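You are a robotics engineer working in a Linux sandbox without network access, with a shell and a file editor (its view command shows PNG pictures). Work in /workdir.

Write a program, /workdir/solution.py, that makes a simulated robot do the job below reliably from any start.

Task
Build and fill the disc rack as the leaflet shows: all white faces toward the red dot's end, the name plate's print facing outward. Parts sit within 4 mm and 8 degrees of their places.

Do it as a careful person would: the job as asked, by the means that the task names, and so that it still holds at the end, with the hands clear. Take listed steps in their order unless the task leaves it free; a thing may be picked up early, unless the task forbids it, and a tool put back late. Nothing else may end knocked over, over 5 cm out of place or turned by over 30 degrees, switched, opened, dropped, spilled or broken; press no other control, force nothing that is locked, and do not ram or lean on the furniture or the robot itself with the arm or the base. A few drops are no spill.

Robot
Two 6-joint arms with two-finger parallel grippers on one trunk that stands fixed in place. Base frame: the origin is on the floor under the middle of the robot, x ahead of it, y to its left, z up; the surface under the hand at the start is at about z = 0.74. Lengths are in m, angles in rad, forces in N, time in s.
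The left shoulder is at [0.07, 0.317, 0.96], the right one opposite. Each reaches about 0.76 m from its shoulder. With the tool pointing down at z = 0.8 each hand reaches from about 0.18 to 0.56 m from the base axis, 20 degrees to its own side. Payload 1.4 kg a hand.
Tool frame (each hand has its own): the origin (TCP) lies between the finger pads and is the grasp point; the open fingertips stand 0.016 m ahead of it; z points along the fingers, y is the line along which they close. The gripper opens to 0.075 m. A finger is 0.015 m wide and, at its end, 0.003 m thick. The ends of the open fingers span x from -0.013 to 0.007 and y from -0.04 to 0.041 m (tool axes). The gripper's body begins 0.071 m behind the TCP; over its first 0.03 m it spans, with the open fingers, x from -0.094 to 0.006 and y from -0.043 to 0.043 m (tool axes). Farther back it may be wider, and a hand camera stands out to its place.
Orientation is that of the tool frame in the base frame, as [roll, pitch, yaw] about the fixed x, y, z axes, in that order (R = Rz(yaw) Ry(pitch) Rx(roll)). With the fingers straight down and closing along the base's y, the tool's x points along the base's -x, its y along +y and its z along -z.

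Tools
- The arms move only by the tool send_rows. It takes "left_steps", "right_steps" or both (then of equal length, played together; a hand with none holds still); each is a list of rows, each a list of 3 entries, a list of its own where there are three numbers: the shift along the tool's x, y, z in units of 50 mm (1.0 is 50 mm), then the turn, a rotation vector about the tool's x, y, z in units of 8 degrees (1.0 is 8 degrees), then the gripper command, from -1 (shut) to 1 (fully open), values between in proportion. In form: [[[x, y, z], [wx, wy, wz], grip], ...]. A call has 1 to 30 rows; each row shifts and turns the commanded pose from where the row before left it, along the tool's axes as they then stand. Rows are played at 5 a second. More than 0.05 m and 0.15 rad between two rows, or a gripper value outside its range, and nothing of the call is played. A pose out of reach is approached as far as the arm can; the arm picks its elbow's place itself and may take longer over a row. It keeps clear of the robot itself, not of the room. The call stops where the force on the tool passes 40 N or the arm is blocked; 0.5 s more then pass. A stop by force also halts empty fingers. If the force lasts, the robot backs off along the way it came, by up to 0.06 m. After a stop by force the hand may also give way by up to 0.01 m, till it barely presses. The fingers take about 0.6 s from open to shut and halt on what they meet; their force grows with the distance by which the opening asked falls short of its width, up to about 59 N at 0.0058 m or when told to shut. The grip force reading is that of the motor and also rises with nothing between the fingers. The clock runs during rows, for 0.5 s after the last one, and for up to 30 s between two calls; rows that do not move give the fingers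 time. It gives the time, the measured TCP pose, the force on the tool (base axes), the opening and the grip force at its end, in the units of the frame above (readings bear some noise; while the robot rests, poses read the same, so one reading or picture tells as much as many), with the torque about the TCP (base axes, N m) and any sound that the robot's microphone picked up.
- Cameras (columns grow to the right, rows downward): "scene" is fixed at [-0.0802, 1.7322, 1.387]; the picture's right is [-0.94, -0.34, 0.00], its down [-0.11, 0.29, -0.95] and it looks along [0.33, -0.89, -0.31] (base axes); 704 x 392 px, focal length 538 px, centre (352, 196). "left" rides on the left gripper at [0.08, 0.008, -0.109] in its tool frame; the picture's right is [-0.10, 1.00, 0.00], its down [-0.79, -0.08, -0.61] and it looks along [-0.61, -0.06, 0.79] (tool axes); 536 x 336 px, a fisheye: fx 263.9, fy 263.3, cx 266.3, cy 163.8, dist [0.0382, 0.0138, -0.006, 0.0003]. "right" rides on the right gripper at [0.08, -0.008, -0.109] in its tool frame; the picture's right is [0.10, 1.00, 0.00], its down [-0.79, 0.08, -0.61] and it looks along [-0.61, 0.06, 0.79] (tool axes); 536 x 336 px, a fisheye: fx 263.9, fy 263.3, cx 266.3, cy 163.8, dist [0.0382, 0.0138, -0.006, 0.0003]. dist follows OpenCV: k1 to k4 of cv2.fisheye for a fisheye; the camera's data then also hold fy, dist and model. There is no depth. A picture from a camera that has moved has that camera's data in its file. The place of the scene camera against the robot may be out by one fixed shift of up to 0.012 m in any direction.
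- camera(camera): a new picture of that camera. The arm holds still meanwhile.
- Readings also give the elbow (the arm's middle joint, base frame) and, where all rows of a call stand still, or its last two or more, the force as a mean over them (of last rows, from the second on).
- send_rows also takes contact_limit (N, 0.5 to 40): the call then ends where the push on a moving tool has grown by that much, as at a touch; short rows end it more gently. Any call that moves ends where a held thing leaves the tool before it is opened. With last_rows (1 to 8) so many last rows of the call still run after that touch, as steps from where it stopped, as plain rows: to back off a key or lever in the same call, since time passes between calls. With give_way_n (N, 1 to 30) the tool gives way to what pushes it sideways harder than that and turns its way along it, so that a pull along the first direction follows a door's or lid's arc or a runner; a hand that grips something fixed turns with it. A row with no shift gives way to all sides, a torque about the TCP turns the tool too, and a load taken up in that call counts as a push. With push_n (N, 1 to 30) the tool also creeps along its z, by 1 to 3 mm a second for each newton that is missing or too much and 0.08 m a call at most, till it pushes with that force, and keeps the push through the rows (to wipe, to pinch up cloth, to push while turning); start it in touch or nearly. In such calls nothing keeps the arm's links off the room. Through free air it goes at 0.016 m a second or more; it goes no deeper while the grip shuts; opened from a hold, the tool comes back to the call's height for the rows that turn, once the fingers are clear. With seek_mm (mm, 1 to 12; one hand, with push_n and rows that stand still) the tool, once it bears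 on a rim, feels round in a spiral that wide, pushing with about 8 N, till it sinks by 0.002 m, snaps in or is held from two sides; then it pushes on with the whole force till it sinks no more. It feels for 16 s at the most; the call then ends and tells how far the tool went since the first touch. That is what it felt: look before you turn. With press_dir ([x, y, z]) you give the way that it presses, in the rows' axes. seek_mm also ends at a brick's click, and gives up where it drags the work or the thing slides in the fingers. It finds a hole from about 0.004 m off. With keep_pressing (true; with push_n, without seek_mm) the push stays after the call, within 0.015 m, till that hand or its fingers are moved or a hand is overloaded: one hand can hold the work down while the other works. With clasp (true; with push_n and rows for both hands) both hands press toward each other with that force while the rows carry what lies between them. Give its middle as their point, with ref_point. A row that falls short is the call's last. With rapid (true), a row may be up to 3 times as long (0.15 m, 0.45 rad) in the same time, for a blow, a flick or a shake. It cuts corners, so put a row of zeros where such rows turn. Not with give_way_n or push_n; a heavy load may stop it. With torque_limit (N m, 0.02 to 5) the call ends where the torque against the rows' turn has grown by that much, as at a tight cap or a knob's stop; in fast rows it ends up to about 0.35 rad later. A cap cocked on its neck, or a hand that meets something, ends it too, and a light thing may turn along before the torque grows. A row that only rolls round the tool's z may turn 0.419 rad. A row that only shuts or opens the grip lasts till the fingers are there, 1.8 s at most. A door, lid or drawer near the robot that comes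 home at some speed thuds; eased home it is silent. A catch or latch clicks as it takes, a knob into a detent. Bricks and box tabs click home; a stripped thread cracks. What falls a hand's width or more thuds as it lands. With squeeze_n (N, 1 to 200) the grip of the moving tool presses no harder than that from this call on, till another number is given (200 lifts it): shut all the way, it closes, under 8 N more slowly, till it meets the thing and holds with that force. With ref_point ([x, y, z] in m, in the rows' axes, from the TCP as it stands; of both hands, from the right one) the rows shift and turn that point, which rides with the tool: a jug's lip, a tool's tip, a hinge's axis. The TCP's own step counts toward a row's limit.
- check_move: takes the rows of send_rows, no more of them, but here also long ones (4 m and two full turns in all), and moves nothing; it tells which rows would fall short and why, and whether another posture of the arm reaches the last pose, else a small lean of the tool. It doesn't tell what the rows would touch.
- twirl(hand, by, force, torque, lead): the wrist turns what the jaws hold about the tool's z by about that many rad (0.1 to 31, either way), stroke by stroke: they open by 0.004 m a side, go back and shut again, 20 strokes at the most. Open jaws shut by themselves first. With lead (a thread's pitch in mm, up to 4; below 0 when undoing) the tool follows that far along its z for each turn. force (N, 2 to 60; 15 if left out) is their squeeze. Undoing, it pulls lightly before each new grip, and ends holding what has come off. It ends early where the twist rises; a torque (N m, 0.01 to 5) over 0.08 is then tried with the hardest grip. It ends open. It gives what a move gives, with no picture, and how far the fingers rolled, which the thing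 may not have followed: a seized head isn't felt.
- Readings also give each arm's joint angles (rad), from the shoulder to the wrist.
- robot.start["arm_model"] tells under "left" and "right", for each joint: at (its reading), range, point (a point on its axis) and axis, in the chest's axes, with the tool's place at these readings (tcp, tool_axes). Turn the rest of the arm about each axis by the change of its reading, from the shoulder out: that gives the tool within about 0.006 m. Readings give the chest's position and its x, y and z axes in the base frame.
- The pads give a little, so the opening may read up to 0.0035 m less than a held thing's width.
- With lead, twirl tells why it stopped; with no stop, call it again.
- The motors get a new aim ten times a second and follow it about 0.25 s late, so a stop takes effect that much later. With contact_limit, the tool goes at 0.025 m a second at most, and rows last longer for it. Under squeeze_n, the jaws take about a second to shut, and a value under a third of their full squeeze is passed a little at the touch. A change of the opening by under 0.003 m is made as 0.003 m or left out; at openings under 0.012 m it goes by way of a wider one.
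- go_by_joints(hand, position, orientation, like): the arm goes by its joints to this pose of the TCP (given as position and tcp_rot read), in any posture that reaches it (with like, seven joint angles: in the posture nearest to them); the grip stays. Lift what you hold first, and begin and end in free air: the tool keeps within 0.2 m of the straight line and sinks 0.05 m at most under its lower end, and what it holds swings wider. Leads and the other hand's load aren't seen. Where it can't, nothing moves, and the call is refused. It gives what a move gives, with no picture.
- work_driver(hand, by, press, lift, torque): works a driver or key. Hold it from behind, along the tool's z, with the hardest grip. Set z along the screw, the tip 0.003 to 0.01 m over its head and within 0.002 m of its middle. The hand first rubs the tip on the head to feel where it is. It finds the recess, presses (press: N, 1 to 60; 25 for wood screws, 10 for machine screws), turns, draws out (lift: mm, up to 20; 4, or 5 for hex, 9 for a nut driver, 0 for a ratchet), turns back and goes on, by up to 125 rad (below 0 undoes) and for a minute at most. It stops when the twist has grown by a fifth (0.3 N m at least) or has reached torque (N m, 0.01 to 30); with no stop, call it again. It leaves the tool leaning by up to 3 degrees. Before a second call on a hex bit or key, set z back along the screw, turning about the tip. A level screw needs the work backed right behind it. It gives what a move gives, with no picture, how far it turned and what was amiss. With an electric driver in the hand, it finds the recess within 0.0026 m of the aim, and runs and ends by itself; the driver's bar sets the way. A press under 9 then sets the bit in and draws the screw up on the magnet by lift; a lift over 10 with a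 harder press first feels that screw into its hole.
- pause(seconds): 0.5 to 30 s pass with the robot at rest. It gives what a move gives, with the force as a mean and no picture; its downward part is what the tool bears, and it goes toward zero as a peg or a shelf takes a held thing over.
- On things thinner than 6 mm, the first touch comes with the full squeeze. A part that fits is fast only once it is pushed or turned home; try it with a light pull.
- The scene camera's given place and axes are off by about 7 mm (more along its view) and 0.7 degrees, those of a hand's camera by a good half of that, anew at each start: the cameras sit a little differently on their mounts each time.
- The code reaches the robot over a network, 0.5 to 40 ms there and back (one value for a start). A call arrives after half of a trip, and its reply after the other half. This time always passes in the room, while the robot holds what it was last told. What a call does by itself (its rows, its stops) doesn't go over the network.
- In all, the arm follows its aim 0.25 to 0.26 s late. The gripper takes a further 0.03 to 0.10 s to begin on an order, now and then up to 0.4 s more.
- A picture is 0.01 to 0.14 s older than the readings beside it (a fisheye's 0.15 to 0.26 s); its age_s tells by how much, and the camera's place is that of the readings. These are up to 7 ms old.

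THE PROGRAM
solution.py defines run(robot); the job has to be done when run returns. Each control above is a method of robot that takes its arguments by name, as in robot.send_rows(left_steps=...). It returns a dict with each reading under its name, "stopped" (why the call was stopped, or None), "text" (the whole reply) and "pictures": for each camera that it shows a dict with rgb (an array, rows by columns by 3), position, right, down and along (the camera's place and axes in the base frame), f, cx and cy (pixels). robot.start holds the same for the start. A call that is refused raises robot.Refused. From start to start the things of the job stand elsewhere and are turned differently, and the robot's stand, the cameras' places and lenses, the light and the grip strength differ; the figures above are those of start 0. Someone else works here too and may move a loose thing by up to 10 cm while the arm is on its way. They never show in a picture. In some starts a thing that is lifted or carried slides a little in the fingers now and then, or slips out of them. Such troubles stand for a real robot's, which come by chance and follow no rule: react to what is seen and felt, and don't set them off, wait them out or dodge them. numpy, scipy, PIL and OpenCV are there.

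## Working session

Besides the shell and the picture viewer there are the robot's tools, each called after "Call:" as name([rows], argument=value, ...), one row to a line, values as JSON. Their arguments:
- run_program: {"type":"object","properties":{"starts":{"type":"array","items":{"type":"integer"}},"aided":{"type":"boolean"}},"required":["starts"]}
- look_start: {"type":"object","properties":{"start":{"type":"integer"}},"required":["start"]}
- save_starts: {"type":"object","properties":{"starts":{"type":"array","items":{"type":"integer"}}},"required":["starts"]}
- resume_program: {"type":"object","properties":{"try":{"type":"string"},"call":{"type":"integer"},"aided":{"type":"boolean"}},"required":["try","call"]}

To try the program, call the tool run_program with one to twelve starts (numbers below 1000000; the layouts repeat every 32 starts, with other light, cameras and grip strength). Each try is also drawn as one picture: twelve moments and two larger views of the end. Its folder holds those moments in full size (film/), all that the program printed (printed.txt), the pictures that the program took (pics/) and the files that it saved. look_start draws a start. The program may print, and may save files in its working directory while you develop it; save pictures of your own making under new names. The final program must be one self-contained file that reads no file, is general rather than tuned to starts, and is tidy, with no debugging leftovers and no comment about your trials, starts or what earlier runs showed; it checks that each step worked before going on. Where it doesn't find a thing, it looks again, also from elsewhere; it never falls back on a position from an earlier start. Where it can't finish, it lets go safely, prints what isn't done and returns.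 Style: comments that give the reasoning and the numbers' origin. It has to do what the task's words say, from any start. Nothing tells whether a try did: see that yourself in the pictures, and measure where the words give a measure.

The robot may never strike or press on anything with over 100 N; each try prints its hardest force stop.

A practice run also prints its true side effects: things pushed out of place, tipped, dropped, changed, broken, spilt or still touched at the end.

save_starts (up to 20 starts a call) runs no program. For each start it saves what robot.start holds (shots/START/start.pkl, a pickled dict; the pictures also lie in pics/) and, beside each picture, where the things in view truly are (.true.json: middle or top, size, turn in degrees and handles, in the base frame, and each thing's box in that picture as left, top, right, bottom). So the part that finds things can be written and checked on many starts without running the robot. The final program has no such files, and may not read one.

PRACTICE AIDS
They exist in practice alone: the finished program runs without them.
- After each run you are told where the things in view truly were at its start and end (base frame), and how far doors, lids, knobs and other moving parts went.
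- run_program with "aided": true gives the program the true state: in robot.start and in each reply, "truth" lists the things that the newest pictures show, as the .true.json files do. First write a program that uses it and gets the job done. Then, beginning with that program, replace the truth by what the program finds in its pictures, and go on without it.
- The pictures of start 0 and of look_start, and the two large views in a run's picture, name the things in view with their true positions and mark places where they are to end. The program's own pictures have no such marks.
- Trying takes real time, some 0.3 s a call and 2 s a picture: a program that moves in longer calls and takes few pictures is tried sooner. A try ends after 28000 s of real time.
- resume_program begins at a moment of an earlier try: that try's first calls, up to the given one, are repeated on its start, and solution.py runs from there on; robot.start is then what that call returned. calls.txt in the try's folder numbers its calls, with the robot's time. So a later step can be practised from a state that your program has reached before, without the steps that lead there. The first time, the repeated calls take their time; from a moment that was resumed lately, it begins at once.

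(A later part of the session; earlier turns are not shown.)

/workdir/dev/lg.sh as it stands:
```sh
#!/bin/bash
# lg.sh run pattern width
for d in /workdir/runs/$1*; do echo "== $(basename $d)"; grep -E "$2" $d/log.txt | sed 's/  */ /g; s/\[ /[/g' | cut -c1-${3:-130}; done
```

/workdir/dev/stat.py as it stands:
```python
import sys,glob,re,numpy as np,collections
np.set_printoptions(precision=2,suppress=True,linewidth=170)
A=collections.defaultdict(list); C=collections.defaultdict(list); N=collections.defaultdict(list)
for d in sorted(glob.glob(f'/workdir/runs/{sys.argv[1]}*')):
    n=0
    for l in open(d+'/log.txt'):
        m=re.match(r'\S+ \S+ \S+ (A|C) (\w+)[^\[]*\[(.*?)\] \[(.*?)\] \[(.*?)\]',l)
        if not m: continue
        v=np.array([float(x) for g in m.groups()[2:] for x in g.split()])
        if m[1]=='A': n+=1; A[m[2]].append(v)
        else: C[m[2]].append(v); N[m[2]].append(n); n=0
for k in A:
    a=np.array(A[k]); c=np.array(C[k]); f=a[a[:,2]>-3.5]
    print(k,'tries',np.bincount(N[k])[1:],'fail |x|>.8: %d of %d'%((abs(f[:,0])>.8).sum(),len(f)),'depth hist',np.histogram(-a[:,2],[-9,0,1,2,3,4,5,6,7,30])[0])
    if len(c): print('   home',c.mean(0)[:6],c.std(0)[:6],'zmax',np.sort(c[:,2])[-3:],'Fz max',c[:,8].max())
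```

View /workdir/v/m.png

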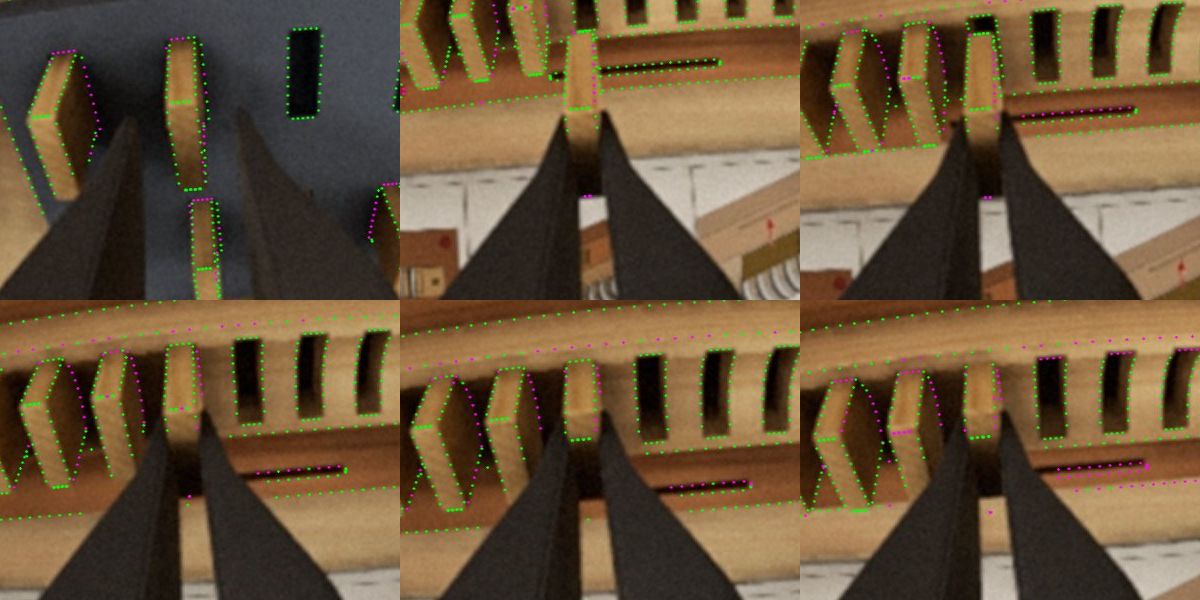

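```bash
cd /workdir && dev/lg.sh 018 'SLID|SHIFTED' 110 | grep -v "^==" | awk '{k=$4 $5; if (c[k]++<14) print}'; dev/lg.sh 018_start52 ' A divider no. 7' 130 | head -8;  dev/lg.sh 018_start52 'DRAG|aim disc no. 2' 100 | head -12; dev/lg.sh 018_start49 'PLAN disc|aim disc' 100 | head -9; python3 dev/stat.py 018
```

```text
220s c191 p69 SLID divider no. 3 [-0.1 3.5 2.6 3.1 -0.1 0.4] pli:0.84 div:0.74 div:0.93
258s c215 p73 SHIFTED plinth pli:0.00 pli:0.63
312s c262 p90 SHIFTED plinth pli:0.00 pli:0.76
834s c663 p217 SHIFTED disc no. 2 dis:0.00 dis:0.84
840s c672 p220 SHIFTED disc no. 2 dis:0.64 dis:0.78
724s c587 p193 SHIFTED disc no. 3 dis:0.62 dis:0.74
28s c12 p5 SHIFTED rail rai:0.00 rai:0.78
141s c116 p42 SLID divider no. 3 [0.2 2.1 6.1 -8.4 0. 0.1] pli:0.79 pli:0.00 div:0.67 div:0.91
235s c207 p69 SHIFTED plinth pli:0.00 pli:0.70
276s c241 p81 SHIFTED plinth pli:0.65 pli:0.76
49s c38 p15 SHIFTED plinth pli:0.66 pli:0.85
== 018_start52
267s c234 p80 A divider no. 7 [3.07 -0.02 -0.63] [-0.75 0.18 -1.08] [-8.8 2.7 3.9] [0.4 -0.02 -0.77] pli:0.87 div:0.83
274s c240 p82 A divider no. 7 [1.71 4.29 -0.58] [-1.44 0.02 -0.96] [-8. 2.7 2.1] [-0.36 0.07 0.18] pli:0.88 div:0.86
281s c246 p84 A divider no. 7 [1.3 5.33 -0.63] [-1.41 -0.18 -0.78] [-8.3 2.4 4.1] [-0.31 0.07 0.25] pli:0.87 div:0.75
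288s c252 p86 A divider no. 7 [1.08 -0.53 -0.37] [-0.32 -0.39 -0.31] [-9. 3.8 2.4] [0.94 -0.06 -0.92] pli:0.87 div:0.85
296s c260 p89 A divider no. 7 [2.34 4.82 -0.52] [-1.13 0.49 -0.86] [-7.7 2.2 3.2] [-0.31 0.06 0.33] pli:0.88 div:0.84
302s c265 p91 A divider no. 7 [3.28 -0.28 -0.45] [-0.19 -0.35 -1.07] [-8.6 2.1 4. ] [0.56 -0.11 -0.54] pli:0.87 div:0.85
308s c270 p93 A divider no. 7 [2.43 -0.7 -0.32] [-0.21 -0.53 -0.63] [-7.6 3.6 2.8] [0.79 -0.06 -0.83] pli:0.87 div:0.87
== 018_start52
868s c698 p233 DRAG disc no. 2 [0.73 -0.09] 
878s c702 p234 aim disc no. 2 [2.8 2.5 -2.8 -0.3 0.4 0.3] dis:0.98
880s c705 p235 aim disc no. 2 [-0.1 2.1 -0.3 -0.4 -0. 0.1] dis:0.93
881s c707 p236 aim disc no. 2 [-0.5 -0.6 -0.7 -0. -0. -0.2] dis:1.00
883s c710 p237 aim disc no. 2 [-0.5 -3.9 -1.5 0.3 0.1 0.1] dis:0.94
884s c712 p238 aim disc no. 2 [-0.1 0.5 -0.7 -0.1 0.2 0.1] dis:0.96
894s c718 p239 DRAG disc no. 2 [0.72 -0.09] 
900s c721 p240 aim disc no. 2 [-1.4 2.7 1.3 -0.5 -0. -0.5] dis:0.95
902s c724 p241 aim disc no. 2 [-0.2 -3.1 -0.5 0.2 -0.1 0.1] dis:0.92
904s c727 p242 aim disc no. 2 [-0.5 -7.7 -1.6 0.5 -0.2 0.1] dis:0.92
906s c730 p243 aim disc no. 2 [1.3 2.9 0.8 -0.4 0.3 0. ] dis:0.97
== 018_start49
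328s c268 p93 PLAN disc no. 7 right 0.41 left 0.24 11 0 
337s c272 p94 aim disc no. 7 [-2.6 5.1 1.5 -0.8 -0.6 0. ] dis:0.93
339s c275 p95 aim disc no. 7 [5.6 6.2 27.6 -0.1 0.4 -0.2] dis:0.93
341s c278 p96 aim disc no. 7 [4.8 5.7 27. 0.2 0.2 0.2] dis:0.93
343s c281 p97 aim disc no. 7 [4. 6.1 26.4 -0.3 0. 0.1] dis:0.95
345s c284 p98 aim disc no. 7 [4.2 6.1 26.2 -0.2 -0.1 -0. ] dis:0.98
347s c287 p99 aim disc no. 7 [3.4 5.8 23.4 -0.2 -0. -0.1] dis:0.86
349s c290 p100 aim disc no. 7 [3.1 5.4 22.9 0.1 0.2 0.1] dis:0.84
rail tries [8 2] fail |x|>.8: 1 of 2 depth hist [0 1 0 1 0 0 2 1 7]
   home [ -0.17   0.02 -13.57   0.06   0.05   0.08] [0.42 0.43 0.82 0.28 0.17 0.13] zmax [-13.13 -12.24 -11.95] Fz max 4.1
divider tries [42 13  4  3  2  0  0  1  0  2  0  0  0  0  0  0  0  0  0  0  0  0  0  0  0  0  0  1] fail |x|>.8: 61 of 93 depth hist [13 58 17  4  5  5  7  5 47]
   home [  0.03  -0.63 -16.98   0.18  -0.06   0.07] [0.24 1.3  1.33 1.06 0.25 0.24] zmax [-12.72 -12.62 -11.15] Fz max 15.7
disc tries [61  1] fail |x|>.8: 1 of 1 depth hist [ 0  0  0  0  2  4  5  6 46]
   home [  0.04   0.54 -27.99  -0.1    0.15  -0.06] [0.67 0.9  1.03 0.24 0.28 0.2 ] zmax [-26.23 -26.21 -25.81] Fz max 7.6
name tries [2 1 2] fail |x|>.8: 4 of 5 depth hist [0 2 3 0 0 0 0 0 5]
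   home [ 0.38  0.17 -9.66  0.26  0.11 -0.14] [0.45 0.8  0.68 0.22 0.16 0.17] zmax [-9.69 -8.96 -8.85] Fz max 1.4
```

```bash
cd /workdir && awk '$1+0>=255 && $1+0<=303' runs/018_start52/log.txt | sed 's/  */ /g; s/\[ /[/g' | cut -c1-70; awk '$1+0>=258 && $1+0<=283' runs/018_start52/moves.txt | sed 's/  */ /g; s/\[ /[/g;s/ {}//'; echo; awk '$1+0>=330 && $1+0<=341' runs/018_start49/moves.txt | sed 's/  */ /g; s/\[ /[/g;s/ {}//'; echo;  awk '$1+0>=876 && $1+0<=890' runs/018_start52/moves.txt | sed 's/  */ /g; s/\[ /[/g;s/ {}//'
```

```text
256s c222 p75 aim rail [-1.6 -0.7 0.4 0.3 -0.2 -0.4] pli:0.86 div:0.94
259s c225 p76 aim rail [-1.1 -0.7 -2.5 -0. -0.3 0.2] pli:0.83 div:0.87
261s c228 p77 aim rail [0.4 -1.7 -0.5 0.5 -0. 0.1] pli:0.85 div:0.82
262s c230 p78 aim rail [0.5 -1.7 -0.1 0.5 0.2 0.3] pli:0.84 div:0.85
264s c232 p79 aim rail [1.1 0.4 0.4 -0.1 0.2 -0.1] pli:0.85 div:0.91
267s c234 p80 A divider no. 7 [3.07 -0.02 -0.63] [-0.75 0.18 -1.08] [-
270s c238 p81 aim rail [-1.9 0.3 -0.5 0.1 -0.2 0.3] pli:0.86 div:0.85
274s c240 p82 A divider no. 7 [1.71 4.29 -0.58] [-1.44 0.02 -0.96] [-8
277s c244 p83 aim rail [-0.6 -1. 0.4 0.3 0. 0.1] pli:0.85 div:0.83
281s c246 p84 A divider no. 7 [1.3 5.33 -0.63] [-1.41 -0.18 -0.78] [-8
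284s c250 p85 aim rail [-1.4 -0.1 0.3 0. -0.2 -0.2] pli:0.85 div:0.88
288s c252 p86 A divider no. 7 [1.08 -0.53 -0.37] [-0.32 -0.39 -0.31] [
291s c256 p87 aim rail [-0.6 -1.3 0.1 0.1 -0.4 -0.3] pli:0.86 div:0.87
292s c258 p88 aim rail [0.6 -0.4 -0.3 0.1 0.1 -0.2] pli:0.83 div:0.82
296s c260 p89 A divider no. 7 [2.34 4.82 -0.52] [-1.13 0.49 -0.86] [-7
298s c263 p90 aim rail [-0.8 -0.3 0.1 -0.4 -0.3 0.5] pli:0.85 div:0.87
302s c265 p91 A divider no. 7 [3.28 -0.28 -0.45] [-0.19 -0.35 -1.07] [
258.0 c223 left 4 [603.3 114.1 832.2] [-21.5 46.2 69.6 19.8 -11.5 -9.6] [-1.4 -0.5 2. ] 6.9
258.9 c224 left 2 [602.4 114.8 828.2] [-21.3 46.3 70.5 18.7 -11.1 -9.9] [1.8 -1.6 0.6] 6.9
260.1 c226 left 2 [601. 114.6 828.1] [-21.4 46. 71.1 18.2 -11. -9.9] [4.9 -2.4 -1.5] 6.9
261.0 c227 left 2 [601.5 114.4 831.5] [-21.5 45.7 71.1 18.3 -11.5 -9.7] [3.5 -1.4 -3.1] 6.9
262.3 c229 left 2 [601. 113.1 831.8] [-21.6 45.5 71.5 17.8 -11.4 -9.8] [5.7 -1.1 -1.2] 6.9
263.5 c231 left 2 [600.9 111.2 832.6] [-21.7 45.5 71.3 17.9 -11. -9.4] [7.3 -2.3 -2.2] 6.9
267.1 c233 left 14 [606.5 110.5 827.5] [-20.6 55.3 48.2 43.1 -7.9 -10.1] [-8.8 2.7 3.9] 6.9
268.4 c235 left 2 [605.8 110.6 838.4] [-20.7 54.8 46.3 45.8 -8. -10.2] [1.1 -1.8 -2.9] 6.9
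269.5 c236 left 3 [600. 110.9 831.1] [-21.7 45.8 70.7 19. -11. -10. ] [5.6 -2.9 -1.2] 6.9
270.4 c237 left 2 [599.9 112.3 829.8] [-21.7 45.7 71.3 18.2 -11.3 -9.8] [5.5 -2.5 -0.4] 6.9
274.0 c239 left 14 [609.1 111.5 827.8] [-20.7 55.4 48.2 42.5 -8.9 -10.1] [-8. 2.7 2.1] 6.9
275.3 c241 left 2 [607.4 112.2 838.1] [-20.7 54.9 46.4 45.4 -8.8 -10.1] [-0.3 -0.2 -3.5] 6.9
276.4 c242 left 3 [600.7 112.2 833.1] [-21.5 45.6 70.4 19.4 -10.5 -9.8] [5.4 -3.4 -1.9] 6.9
277.3 c243 left 2 [599.8 112.9 830.7] [-21.7 45.5 71.6 18. -11.3 -9.6] [1.5 0.2 0.5] 6.9
280.9 c245 left 14 [609.7 111.5 827.8] [-20.8 55.5 48. 42.5 -9.1 -10.1] [-8.3 2.4 4.1] 6.9
282.2 c247 left 2 [609.4 112.1 839.7] [-20.7 55.6 44.8 46.5 -9. -10. ] [0.9 -0.5 -3.2] 6.9

332.4 c269 left 15 [302.6 392.7 980.1] [21. 7.7 82.7 90.5 -0.2 -1. ] [3. 0.6 0.8] 14.0
336.4 c270 right 17 [219.1 -202.7 806.5] [32.1 -4.2 137. 41.5 -11.8 -56.9] [1.5 0.2 3.5] 64.3
337.1 c271 right 2 [218.8 -202.3 806.2] [32.4 -4.2 137.1 41.3 -11.6 -56.7] [4. -1.8 2.1] 64.0
338.0 c273 right 4 [218.8 -202.3 806.2] [32.3 -4.3 137.1 41.2 -11.7 -56.8] [4. -1.2 1.4] 64.0
338.9 c274 right 2 [220.2 -201.6 801.3] [31.4 -2.5 137.1 40. -12.8 -57.6] [0.7 1.2 2.3] 64.3
340.0 c276 right 2 [220.3 -201.9 800.6] [31.5 -2.1 136.9 40.1 -12.6 -58. ] [-2.6 -1.4 -0.4] 64.3
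341.0 c277 right 2 [220.4 -201.8 800.6] [31.5 -2.1 136.8 40.1 -12.6 -57.9] [-2.9 0.2 0.2] 64.3

876.6 c700 right 22 [705.9 -67.7 817.5] [25.9 71.4 35.3 23.1 10.5 -78.4] [-8.5 -4.8 1.7] 0.0
877.6 c701 right 2 [710.7 -64.8 817.7] [25.9 72.9 32.8 23.4 10.5 -79.4] [2.1 1.1 1.6] 0.0
879.0 c703 right 4 [707. -69.5 785.1] [25.8 75.4 35.3 19. 10.8 -79.4] [2. 1.9 1. ] 0.0
880.0 c704 right 2 [709.6 -68.5 787.4] [25.8 75.8 34.3 19. 10.9 -79.4] [-9.3 -3.5 2.8] 0.0
881.0 c706 right 2 [708.5 -68.8 785.3] [25.7 75.8 34.4 19.2 10.7 -79. ] [-6.1 -1.8 2.1] 0.0
882.1 c708 right 2 [707.3 -68.3 769.9] [25.9 77.9 33.4 18.6 10.9 -78.9] [-4.7 -2.3 2.9] 0.0
883.0 c709 right 2 [707.7 -69.1 767.7] [25.7 78. 34. 17.6 10.5 -79.3] [2.7 1.3 -1.4] 0.0
884.2 c711 right 2 [709.2 -67.7 771.8] [25.7 77.9 33.5 17.9 10.4 -79.3] [-1. -0.3 -1.3] 0.0
885.0 c713 right 1 [709.6 -67.2 772.2] [25.8 78.1 33.1 18. 10.7 -79.1] [-6. -2.5 2.5] 0.0
887.4 c714 right 9 [666.1 -50.9 761.4] [29.4 70.9 50.5 9.1 13.5 -76.9] [6.6 2.8 -1.9] 0.0
888.8 c715 right 4 [667.9 -50.8 802.4] [29.3 65.5 51.5 12.8 13.4 -76.9] [-3.7 -2. -2.2] 0.0
```

```bash
cd /workdir && ls && wc -l src/*.py && cat src/00* 2>/dev/null; cat src/10_geometry.py src/20_shapes.py
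```

```text
__pycache__
build.sh
dev
exp
pics
runs
shots
solution.py
src
src_016
start0
summ.py
up.py
v
  130 src/10_geometry.py
  250 src/20_shapes.py
  100 src/30_belief.py
  250 src/40_vision.py
   80 src/45_parts.py
  191 src/50_arm.py
   81 src/55_plan.py
  401 src/60_job.py
   41 src/90_dev.py
 1524 total
"""Build and fill the disc rack in the leaflet's order: rail, dividers, discs, name plate.

The parts fit with about a millimetre of play, while the arms' readings are out by several
millimetres and degrees. So every grasp and every insertion is aimed through the hand camera:
edge models of the parts are fitted to the picture, and one Kalman filter turns these fits into
the places of the parts and the errors of the arms. The last millimetre is found by touch.

Poses are 4 x 4 matrices. Lengths are in metres and angles in radians, unless written with MM
or DEG. The parts' sizes were measured in hand camera pictures.
"""
from functools import cached_property
from itertools import product
from types import SimpleNamespace

import cv2
import numpy as np
from scipy.linalg import block_diag
from scipy.spatial import ConvexHull
from scipy.spatial.transform import Rotation

MM = 1e-3
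DEG = np.pi / 180
TABLE = 0.74  # height of the bench, from the robot's description
FOCUS = 264  # pixels a radian in the hand cameras, likewise
X, Y, Z = np.eye(3)


class Setback(Exception):
    """A step did not work out; the text says what was seen or felt."""


# ---------------------------------------------------------------------------------------------
# Poses
# ---------------------------------------------------------------------------------------------

def pose(rotation, place):
    matrix = np.eye(4)
    matrix[:3, :3], matrix[:3, 3] = rotation, place
    return matrix


def shift(x=0.0, y=0.0, z=0.0):
    return pose(np.eye(3), (x, y, z))


def turn(vector):
    return pose(cv2.Rodrigues(np.asarray(vector, float))[0], 0)


def turn_of(frame):
    return Rotation.from_matrix(frame[:3, :3]).as_rotvec()


def inverse(frame):
    return pose(frame[:3, :3].T, -frame[:3, :3].T @ frame[:3, 3])


def apply(frame, points):
    return np.asarray(points) @ frame[:3, :3].T + frame[:3, 3]


def length(vectors):
    return np.linalg.norm(vectors, axis=-1)


def unit(vector):
    return vector / length(vector)


def bearing(vector):
    return np.arctan2(vector[1], vector[0])


def blend(start, end, share):
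    """The pose that lies this share of the straight way from start to end."""
    step = inverse(start) @ end
    return start @ shift(*step[:3, 3] * share) @ turn(turn_of(step) * share)


# The middle of the fingertips' end faces in the tool frame (robot's description; the faces
# span x from -2 to 7 mm, and from there a heel slopes back at 45 degrees).
FINGERTIP = np.array([2.5, 0, 16]) * MM


def hand_at(tip, yaw=0.0, pitch=0.0, lean=0.0):
    """The tool pose with the fingertips at tip. Without angles the fingers point down and close
    along y; pitch swings them toward +x about the closing line, lean tilts that line."""
    return (shift(*tip) @ turn(Z * yaw) @ turn(X * lean) @ turn(Y * (np.pi - pitch))
            @ shift(*-FINGERTIP))


# ---------------------------------------------------------------------------------------------
# Kinematics, with the link lengths and joint ranges of robot.start["arm_model"]
# ---------------------------------------------------------------------------------------------

SHOULDER, UPPER_ARM, FOREARM, WRIST = 0.02, 0.264, 0.2523, 0.074
WRIST_TO_TOOL = shift(0.044, 0, 0.1663)
JOINT_AXES = np.array([Z, Y, Y, Y, X, Z])
# The elbow is counted from the stretched arm, and kept 0.2 rad bent: beyond that it gains only
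# 3 mm of reach and loses control of it.
JOINT_MIN = np.array([-2.58, -1.535, 0.2, -1.295, -1.535, -2.059])
JOINT_MAX = np.array([2.58, 2.059, 2.814, 1.775, 1.535, 2.059])
LINKS = [shift(), shift(SHOULDER), shift(z=UPPER_ARM), shift(z=FOREARM), shift(z=WRIST), shift()]


def chain(base, joints):
    """The frames of the six joints, and last that of the tool."""
    frames = [shift(*base)]
    for link, axis, angle in zip(LINKS, JOINT_AXES, joints):
        frames.append(frames[-1] @ link @ turn(axis * angle))
    return frames[1:] + [frames[-1] @ WRIST_TO_TOOL]


def joints_for(base, tool, bent=0.0):
    """The joint angles for a tool pose, whether in range or not. The elbow stays this far bent,
    and the arm then points at a pose that is too far."""
    wrist = (tool @ inverse(WRIST_TO_TOOL))[:3, 3] - base
    swing = bearing(wrist)
    local = turn(-Z * swing) @ tool
    slope = np.arctan2(local[0, 2], local[2, 2]) % (2 * np.pi)
    out = length(wrist[:2]) - SHOULDER - WRIST * np.sin(slope)
    up = wrist[2] - WRIST * np.cos(slope)
    cosine = (out ** 2 + up ** 2 - UPPER_ARM ** 2 - FOREARM ** 2) / (2 * UPPER_ARM * FOREARM)
    elbow = np.arccos(np.clip(cosine, -1, np.cos(bent)))
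    shoulder = np.arctan2(out, up) - np.arctan2(FOREARM * np.sin(elbow),
                                                UPPER_ARM + FOREARM * np.cos(elbow))
    return np.array([swing, shoulder, elbow, slope - shoulder - elbow,
                     -np.arcsin(np.clip(local[1, 2], -1, 1)), np.arctan2(local[1, 0], local[1, 1])])


# ---------------------------------------------------------------------------------------------
# Shapes. All figures of this section are millimetres. An edge is a run of samples, each a row
# of: its point, the stretch of edge that it stands for, and the direction toward the brighter
# side (zero where that depends on the light).
# ---------------------------------------------------------------------------------------------

class Solid:
    """A convex piece of a thing: it hides what is behind it, and the hands keep off it."""

    def __init__(self, corners):
        self.corners = np.array(corners, float) * MM
        self.planes = np.unique(ConvexHull(self.corners).equations.round(6), axis=0)

    def heights(self, points):
        """How far the points lie outside each face."""
        return points @ self.planes[:, :3].T + self.planes[:, 3]

    def hides(self, points, eye, grown):
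        near, far = self.heights(points) - grown, self.heights(eye) - grown
        drop = near - far + 1e-12
        enters = np.where(drop > 0, near / drop, 0).max(1, initial=0)
        leaves = np.where(drop < 0, near / drop, 1).min(1, initial=1)
        return enters < leaves


def box(xs, ys, zs):
    return Solid(list(product(xs, ys, zs)))


def span(middle, width):
    return middle - width / 2, middle + width / 2


def curve(points, bright=0.0):
    points = np.asarray(points, float) * MM
    middles = (points[1:] + points[:-1]) / 2
    return np.hstack([middles, np.diff(points, axis=0), np.broadcast_to(bright, middles.shape)])


def line(start, end, bright=0.0):
    """Samples about 4 mm apart; the blurred last millimetre at each corner is left out."""
    start, way = np.array(start, float), np.subtract(end, start)
    inset = min(0.2, 1 / length(way))
    shares = np.linspace(inset, 1 - inset, 4 + int(length(way) / 5))
    return curve(start + shares[:, None] * way, bright)


def rectangle(xs, ys, z, dark=0):
    """A level outline; dark = 1 where its inside is always the darker side."""
    return np.vstack([line((xs[0], y, z), (xs[1], y, z), Y * s * dark) for s, y in zip((-1, 1), ys)]
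                     + [line((x, ys[0], z), (x, ys[1], z), X * s * dark) for s, x in zip((-1, 1), xs)])


def box_edges(xs, ys, zs):
    return np.vstack([rectangle(xs, ys, z) for z in zs]
                     + [line((x, y, zs[0]), (x, y, zs[1])) for x, y in product(xs, ys)])


def spokes(count):
    angles = np.linspace(0, 2 * np.pi, count + 1)
    return np.c_[np.cos(angles), np.sin(angles), 0 * angles]


def circle(centre, radius, dark=0, count=16):
    return curve(centre + radius * spokes(count), dark * (spokes(count)[1:] + spokes(count)[:-1]) / 2)


def silhouette(rim, facing, eye):
    """Of a rim that is dark inside, the part that stands against the background; facing is 1 for
    a top rim and -1 for a bottom one. Where two faces of one dull colour meet, nothing shows."""
    toward = eye - rim[:, :3]
    return rim[((toward * rim[:, 6:]).sum(1) > 0) != (toward[:, 2] * facing > 0)]


def patch(xs, ys):
    """Points that fill a rectangle, for the plan views by which lost things are found."""
    return np.array(list(product(np.arange(xs[0], xs[1] + 0.1, 2), np.arange(ys[0], ys[1] + 0.1, 2))))


def surround(half_x, half_y):
    points = patch(span(0, 2 * half_x + 32), span(0, 2 * half_y + 32))
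    return points[(abs(points) > [half_x + 4, half_y + 4]).any(1)]


class Shape:
    """solids and outline describe a thing. Seen from above at the given height, it shows its
    tint at the points inside and not at those outside; yaws are the turns worth trying."""
    solids = []
    likeness, apart, rivals = 0.4, 40, 2
    grown = -0.2  # solids are taken a hair smaller when hiding, or they'd hide their own edges

    def edges(self, eye):
        return self.outline

    @cached_property
    def points(self):
        """Points all over the thing, which stand for it when room is sought."""
        blends = [solid.corners[:, None] * share + solid.corners * (1 - share)
                  for solid in self.solids for share in (0.25, 0.5)]
        points = np.vstack([solid.corners for solid in self.solids] + [b.reshape(-1, 3) for b in blends])
        return points[np.unique((points / (2.5 * MM)).round(), axis=0, return_index=True)[1]]

    def gaps(self, points):
        """How far the points are from the thing, up to 4 cm; below 0 inside it."""
        gaps = np.full(points.shape[:-1], 0.04)
        for solid in self.solids:
            near = ((points > solid.corners.min(0) - 0.04) & (points < solid.corners.max(0) + 0.04)).all(-1)
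            gaps[near] = np.minimum(gaps[near], solid.heights(points[near]).max(1))
        return gaps


class Plinth(Shape):
    """The red dot is at -x, the slot for the name plate at -y, which is outward."""
    solids = [box(span(0, 279.2), span(0, 109.2), (0, 27.4))] + [
        box(span(x, 6), span(18, 6), (27, 42)) for x in (-104, 104)]
    outline = np.vstack([box_edges(span(0, 279.2), span(0, 109.2), (0.4, 27.4)),
                         rectangle(span(0, 82), span(-42, 5), 28, dark=1),
                         circle((-123, -36, 28), 8.2)])
    tint, height, yaws = "red", 22, range(0, 180, 6)
    inside, outside = patch(span(0, 272), span(0, 104)), surround(140, 55)
    stances = [turn(Z * 0), turn(Z * np.pi)]


PITCH = 19.5  # of the rail's pockets, and so of the gaps between the dividers
POCKETS = PITCH * np.arange(-3, 4)
GAPS = PITCH * np.arange(-3.5, 4)


def pocket_edges(x):
    """A pocket is 9 by 31 mm; the ribs beside it are hollowed to cradle a disc."""
    ys = np.linspace(-13.5, 13.5, 9)
    zs = 41.5 - np.sqrt(22.5 ** 2 - ys ** 2)
    return np.vstack([curve(np.c_[0 * ys + x + s * 4.5, ys, zs], X * s) for s in (-1, 1)]
                     + [line((x - 4.5, s * 15.5, 24), (x + 4.5, s * 15.5, 24), Y * s) for s in (-1, 1)])


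class Rail(Shape):
    solids = ([box(span(0, 235.5), span(s * 17.6, 4.2), (0, 23.7)) for s in (-1, 1)]
              + [box(span(s * 96, 43.5), span(0, 39.5), (0, 23.7)) for s in (-1, 1)]
              + [box(span(s * 79, 8.6), span(0, 30), (23, 47.6)) for s in (-1, 1)])
    outline = np.vstack([box_edges(span(0, 235.5), span(0, 39.5), (0.2, 23.7))]
                        + [box_edges(span(s * 79, 8.6), span(0, 30), (22, 47.6)) for s in (-1, 1)]
                        + [circle((s * 104, 0, 24), 4.7, dark=1, count=10) for s in (-1, 1)]
                        + [pocket_edges(x) for x in POCKETS])
    solids.append(box(span(0, 148), span(0, 31), (0, 18.5)))  # the ribs, taken as one
    tint, height, yaws = "shade", 20, range(0, 180, 4)
    inside = np.vstack([patch(span(x, 4), span(0, 24)) for x in POCKETS])
    outside = np.vstack([patch(span(x, 4), span(0, 24)) for x in GAPS[1:-1]])
    stances = [shift()]
    likeness, apart, rivals = 0.25, 15, 4


DIVIDER_HOMES = [(x, y, 27) for y in (-52.5, 13.5) for x in (-54, -18, 18, 54)][:7]
PLATE_HOME = (0, 67.5, 21)


class Holder(Shape):
    """The dark block in which the dividers and the name plate stand at first."""
    solids = [box(span(0, 160), span(0, 165), (0, 16))]
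    tint, height, yaws = "slate", 14, range(0, 90, 6)
    inside, outside = patch(span(0, 156), span(0, 156)), surround(82, 82)
    stances = [turn(Z * quarter * np.pi / 2) for quarter in range(4)]
    pockets = ([rectangle(span(x, 10.3), span(y, 32.5), 16, dark=1) for x, y, _ in DIVIDER_HOMES]
               + [rectangle(span(0, 82.4), span(PLATE_HOME[1], 6.4), 16, dark=1)])

    def edges(self, eye):
        return np.vstack([silhouette(rectangle(span(0, 160), span(0, 165), z, dark=1), facing, eye)
                          for z, facing in ((0, -1), (16, 1))] + self.pockets)


class Slab(Shape):
    """A divider or the name plate: origin in the middle, x through its thickness, z up as it is
    to stand. Bevels make it look smaller than it is."""

    def __init__(self, size, bevel):
        self.size = np.array(size) * MM
        self.solids = [box(*(span(0, s - bevel) for s in size))]
        edges = box_edges(*(span(0, s - bevel) for s in size))
        self.outline = np.repeat(edges, np.where(edges[:, 3], round(24 / size[0]), 1), axis=0)


class Disc(Shape):
    """Origin in the middle; the half toward +x is white, the other one black."""
    size = np.array([10, 44, 44]) * MM
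    solids = [Solid(np.vstack([np.roll(21.8 * spokes(36) + Z * z, 1, 1) for z in (-4.8, 4.8)]))]
    tint, height, yaws = "grey", 7, [0]
    inside = np.vstack([r * spokes(2 * r)[:, :2] for r in range(3, 20, 2)])
    outside = np.vstack([r * spokes(2 * r)[:, :2] for r in range(28, 37, 2)])
    stances = [shift(z=5 * MM) @ turn(Y * side * np.pi / 2) for side in (-1, 1)]
    rivals = 12

    def edges(self, eye):
        """Worked out with the disc's axis as z, and then turned round to x. Where half of the
        flank looks narrower than 1.5 pixels, its seam and its far rim merge into one edge."""
        def flank_wider(rim, pixels):
            toward = eye - rim[:, :3]
            return (toward * rim[:, 6:]).sum(1) * 5 * MM * FOCUS > pixels * length(toward) * abs(toward[:, 2])

        eye = np.roll(eye, -1)
        rims = []
        for facing in (-1, 1):
            rim = silhouette(circle(Z * 4.8 * facing, 21.9, dark=1, count=36), facing, eye)
            rims.append(rim if eye[2] * facing > 0 else rim[flank_wider(rim, 1.5)])
        rims[1][:, 6:] = 0  # the white half may look lighter or darker than what is behind it
        seam = circle(0 * Z, 22.05, dark=1, count=36)
        seam = seam[flank_wider(seam, 0)]
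        seam[:, 6:] = flank_wider(seam, 1.5)[:, None] * Z
        spread = np.arccos(min(1, 22 * MM / length(eye[:2])))
        flanks = [turn(Z * (bearing(eye) + side * spread))[:3, 0] * 22 for side in (-1, 1)]
        # Seen edge-on, only these two short lines tell the disc's height, so they count twice.
        edges = np.vstack(rims + [seam] + [line(flank - 5 * Z, flank + 5 * Z) for flank in flanks] * 2)
        return np.roll(edges.reshape(-1, 3, 3), 1, 2).reshape(-1, 9)


class Shelf(Shape):
    """The robot's own beam that carries the arms, in the base frame."""
    solids = [box((-70, 160), (-450, 450), (825, 895))]


class Hand(Shape):
    """The gripper in the tool frame. BACK and HEEL trace a finger's outline as its own camera
    sees it (y counts from the pad); fitting them tells how the camera sits on its mount."""
    BACK = np.array([(6.8, 3.57, 10.1), (6.7, 4.84, 3.5), (6.55, 6.08, -2.65), (6.45, 7.35, -10.2),
                     (6.4, 9.88, -17.2), (6.4, 13.98, -26.65), (6.55, 17.3, -35.2),
                     (6.8, 20.4, -42.9), (7.2, 22.8, -50), (7.5, 23.7, -54.4), (7.9, 24.1, -58.6)])
    HEEL = np.array([(0.8, 0.57, 17.1), (-3, -0.32, 13.9), (-7.9, -0.24, 9.6), (-15.5, -0.06, 2.5),
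                     (-24.5, 0.53, -6.7), (-33, 1.1, -16.3), (-41, 1.5, -26.3)])
    SECTIONS = [((-2, 7), 3, 16), ((-28, 7), 7.4, -10), ((-72, 8), 24, -55)]  # x, thickness, z
    CASING = [box((-94, 6), (-45, 45), (-105, -62)), box((-85, 0), (-40, 40), (-200, -105))]
    CAMERA = Solid([(80 + 0.61 * back + 0.79 * up, y, -109 - 0.79 * back + 0.61 * up)
                    for back, up, y in product((4, 35), (-20, 20), (-30, 30))])
    grown = 1.5  # edges this near to the black fingers would be taken for the fingers' own

    def __init__(self, opening):
        self.half = opening / MM / 2
        self.fingers = [Solid([(x, side * (self.half + y), z) for xs, thick, z in pair
                               for x in xs for y in (0, thick)])
                        for pair in zip(self.SECTIONS, self.SECTIONS[1:]) for side in (-1, 1)]
        self.solids = self.fingers + self.CASING + [self.CAMERA]

    def edges(self, eye):
        runs = []
        for side in (-1, 1):
            end = np.array([(8.2, 0.3, 12.1), (8.2, 2.2, 12.1)])
            for trace, bright in ((self.BACK, Y * side), (self.HEEL, -Y * side), (end, Z)):
                trace = (trace + Y * self.half) * (1, side, 1)
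                runs += [line(a, b, bright) for a, b in zip(trace, trace[1:])]
        return np.vstack(runs)
```

```bash
cd /workdir && cat src/30_belief.py src/45_parts.py
```

```text
# ---------------------------------------------------------------------------------------------
# What is believed: the places of all things and the errors of the arms, with one covariance
# ---------------------------------------------------------------------------------------------

def doubt(shifts, turns):
    """Standard deviations of a pose along and about its own axes, from mm and degrees."""
    return np.r_[np.ones(3) * shifts * MM, np.ones(3) * turns * DEG]


class Belief:
    """Its members are bodies and arms. Each owns some slots of the covariance, and has a state
    and a method that corrects this state by a step in those slots."""

    def __init__(self):
        self.members = []
        self.covariance = np.zeros((0, 0))

    def enrol(self, member, deviations):
        member.belief = self
        member.slots = len(self.covariance) + np.arange(len(deviations))
        self.covariance = block_diag(self.covariance, np.diag(np.square(deviations)))
        self.members.append(member)

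    def loosen(self, slots, deviations, kept=1.0):
        """Keep this share of the slots' old errors, and add new ones."""
        self.covariance[:, slots] *= kept
        self.covariance.T[:, slots] *= kept
        self.covariance[slots, slots] += np.square(deviations)

    def save(self):
        return [member.state for member in self.members], self.covariance.copy()

    def restore(self, saved, step=None):
        self.covariance = saved[1].copy()
        for member, state in zip(self.members, saved[0]):
            member.state = state
            if step is not None and state is not None:
                member.correct(step[member.slots])

    def bodies(self):
        return [m for m in self.members if isinstance(m, Body) and m.known()]

    def gaps(self, points, ignore):
        """How far each point is from the nearest known thing, up to 4 cm."""
        return np.min([body.shape.gaps(apply(inverse(body.world()), points))
                       for body in self.bodies() if body not in ignore], 0)


class Body:
    """A rigid thing. Its state is its pose in its parent (an arm, a body, or None for the room),
    or None while it is lost."""

    def __init__(self, belief, name, shape):
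        self.name, self.shape = name, shape
        self.parent = self.state = self.last_seen = None
        belief.enrol(self, np.zeros(6))

    def put(self, parent, state, deviations=0.0):
        self.parent, self.state = parent, state
        self.belief.loosen(self.slots, deviations, kept=0.0)

    def lose(self):
        self.last_seen = self.world()[:2, 3]
        self.put(None, None)

    def loosen(self, deviations):
        self.belief.loosen(self.slots, deviations)

    def may_have_slid(self, shift_mm, turn_degrees):
        """Add doubt in the ways in which a thing on the bench can move. A disc has no turn."""
        up = abs(self.world()[2, :3])
        self.loosen(doubt(shift_mm * (1 - up), turn_degrees * up * (not isinstance(self.shape, Disc))))

    def correct(self, step):
        self.state = self.state @ shift(*step[:3]) @ turn(step[3:])

    def known(self):
        return self.state is not None and (not isinstance(self.parent, Body) or self.parent.known())

    def world(self):
        return self.state if self.parent is None else self.parent.world() @ self.state

    def twists(self):
        """How each slot of the belief moves the body: speed at the base's origin, then spin."""
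        frame = self.world()
        axes = frame[:3, :3]
        twists = self.parent.twists() if self.parent else np.zeros((6, len(self.belief.covariance)))
        twists[:, self.slots] = np.block([[axes, np.cross(frame[:3, 3], axes.T).T], [0 * axes, axes]])
        return twists

    def root(self):
        """The thing on the bench in which the body sits, or the body itself."""
        return self.parent.root() if isinstance(self.parent, Body) else self

    def family(self):
        """The body with all that sits in it."""
        return [self] + [member for child in self.belief.bodies() if child.parent is self
                         for member in child.family()]


# ---------------------------------------------------------------------------------------------
# The parts and the ways to hold them. Costs are in units of a radian of awkward posture.
# ---------------------------------------------------------------------------------------------

class Grip:
    """The tool's pose in the part's frame, the part's width between the pads, and the opening
    with which the fingers come."""

    def __init__(self, tool, width, opening, cost):
        self.tool, self.width, self.opening, self.cost = tool, width, opening, cost


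PITCHES = np.arange(-25, 51, 5) * DEG


def top_grips(size, bite, aside=0.0, pitches=PITCHES, cost=0.0):
    """By the faces, from the edge that is to be on top."""
    tip = Y * aside + Z * (size[2] / 2 - bite)
    return [Grip(hand_at(tip, yaw, pitch), size[0], size[0] + 19 * MM, cost + abs(pitch - 5 * DEG))
            for yaw in (-np.pi / 2, np.pi / 2) for pitch in pitches]


def flat_tools(height, ahead, back, pitches):
    """Pitches and tool poses for a part that lies on either face. The hand points along ahead
    and down; the lower corner of its fingertips is at this height and this far back from the middle."""
    return [(pitch, pose(np.c_[ahead, np.cross(up, ahead), up], 0)
             @ hand_at((-back, 0, height + 4.5 * MM * np.sin(pitch)), 0, pitch))
            for up in (X, -X) for pitch in pitches]


def edge_grips(size, ahead, back):
    """Across a lying part, 1 mm over the bench. The hand leans back and so leaves the part ahead
    of it free for the other hand."""
    width = abs(np.cross(X, ahead)) @ size
    return [Grip(tool, width, width + 20 * MM, abs(pitch - 20 * DEG))
            for pitch, tool in flat_tools(1 * MM - size[0] / 2, ahead, back, np.arange(15, 46, 5) * DEG)]


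class Part(Body):
    """A thing that is to be put in. Its symmetries are the turns that leave it as it is, and its
    sockets the places (a parent and a pose) in which it can sit. While it is held, grip tells
    how, and gripped is its true pose in the hand."""

    def __init__(self, belief, name, shape, symmetries, grips):
        super().__init__(belief, name, shape)
        self.symmetries, self.grips = symmetries, grips
        self.sockets, self.grip, self.gripped = [], None, None


def make_rail(belief):
    """The fingers go into the two pockets beside the middle one, so they close along the rail and
    the camera sees both pegs. The more upright the hand, the farther back its heel must stay."""
    grips = [Grip(turn(Z * np.pi / 2) @ hand_at(tip * MM, 0, pitch), 30 * MM, 34 * MM, abs(pitch - 12 * DEG))
             for pitch in PITCHES[2:]
             for tip in [X * max(-8, 8 * (pitch / (22 * DEG) - 1)) + Z * (10 if pitch >= 0 else 13)]]
    return Part(belief, "rail", Rail(), [shift(), turn(Z * np.pi)], grips)


def make_divider(belief, number):
    shape = Slab((8, 30, 42), bevel=0.7)
    return Part(belief, f"divider no. {number}", shape, [turn(axis * np.pi) for axis in (0 * X, X, Y, Z)],
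                top_grips(shape.size, 13 * MM) + edge_grips(shape.size, Z, 8 * MM))


def make_disc(belief, number):
    """A seated disc stands only 15 mm over the dividers; a slanting hand has to bite less deep."""
    grips = (top_grips(Disc.size, 13 * MM, pitches=[0]) + top_grips(Disc.size, 9 * MM, pitches=[0], cost=0.5)
             + edge_grips(Disc.size, Z, 0))
    return Part(belief, f"disc no. {number}", Disc(), [turn(X * spin * DEG) for spin in range(0, 360, 10)], grips)


def make_plate(belief):
    """The grips near the ends leave room for the other hand."""
    shape = Slab((4, 80, 30), bevel=0.3)
    grips = top_grips(shape.size, 11 * MM)
    for end in (-1, 1):
        grips += top_grips(shape.size, 11 * MM, end * 25 * MM, cost=0.3) + edge_grips(shape.size, Y * end, 28 * MM)
    return Part(belief, "name plate", shape, [shift()], grips)
```

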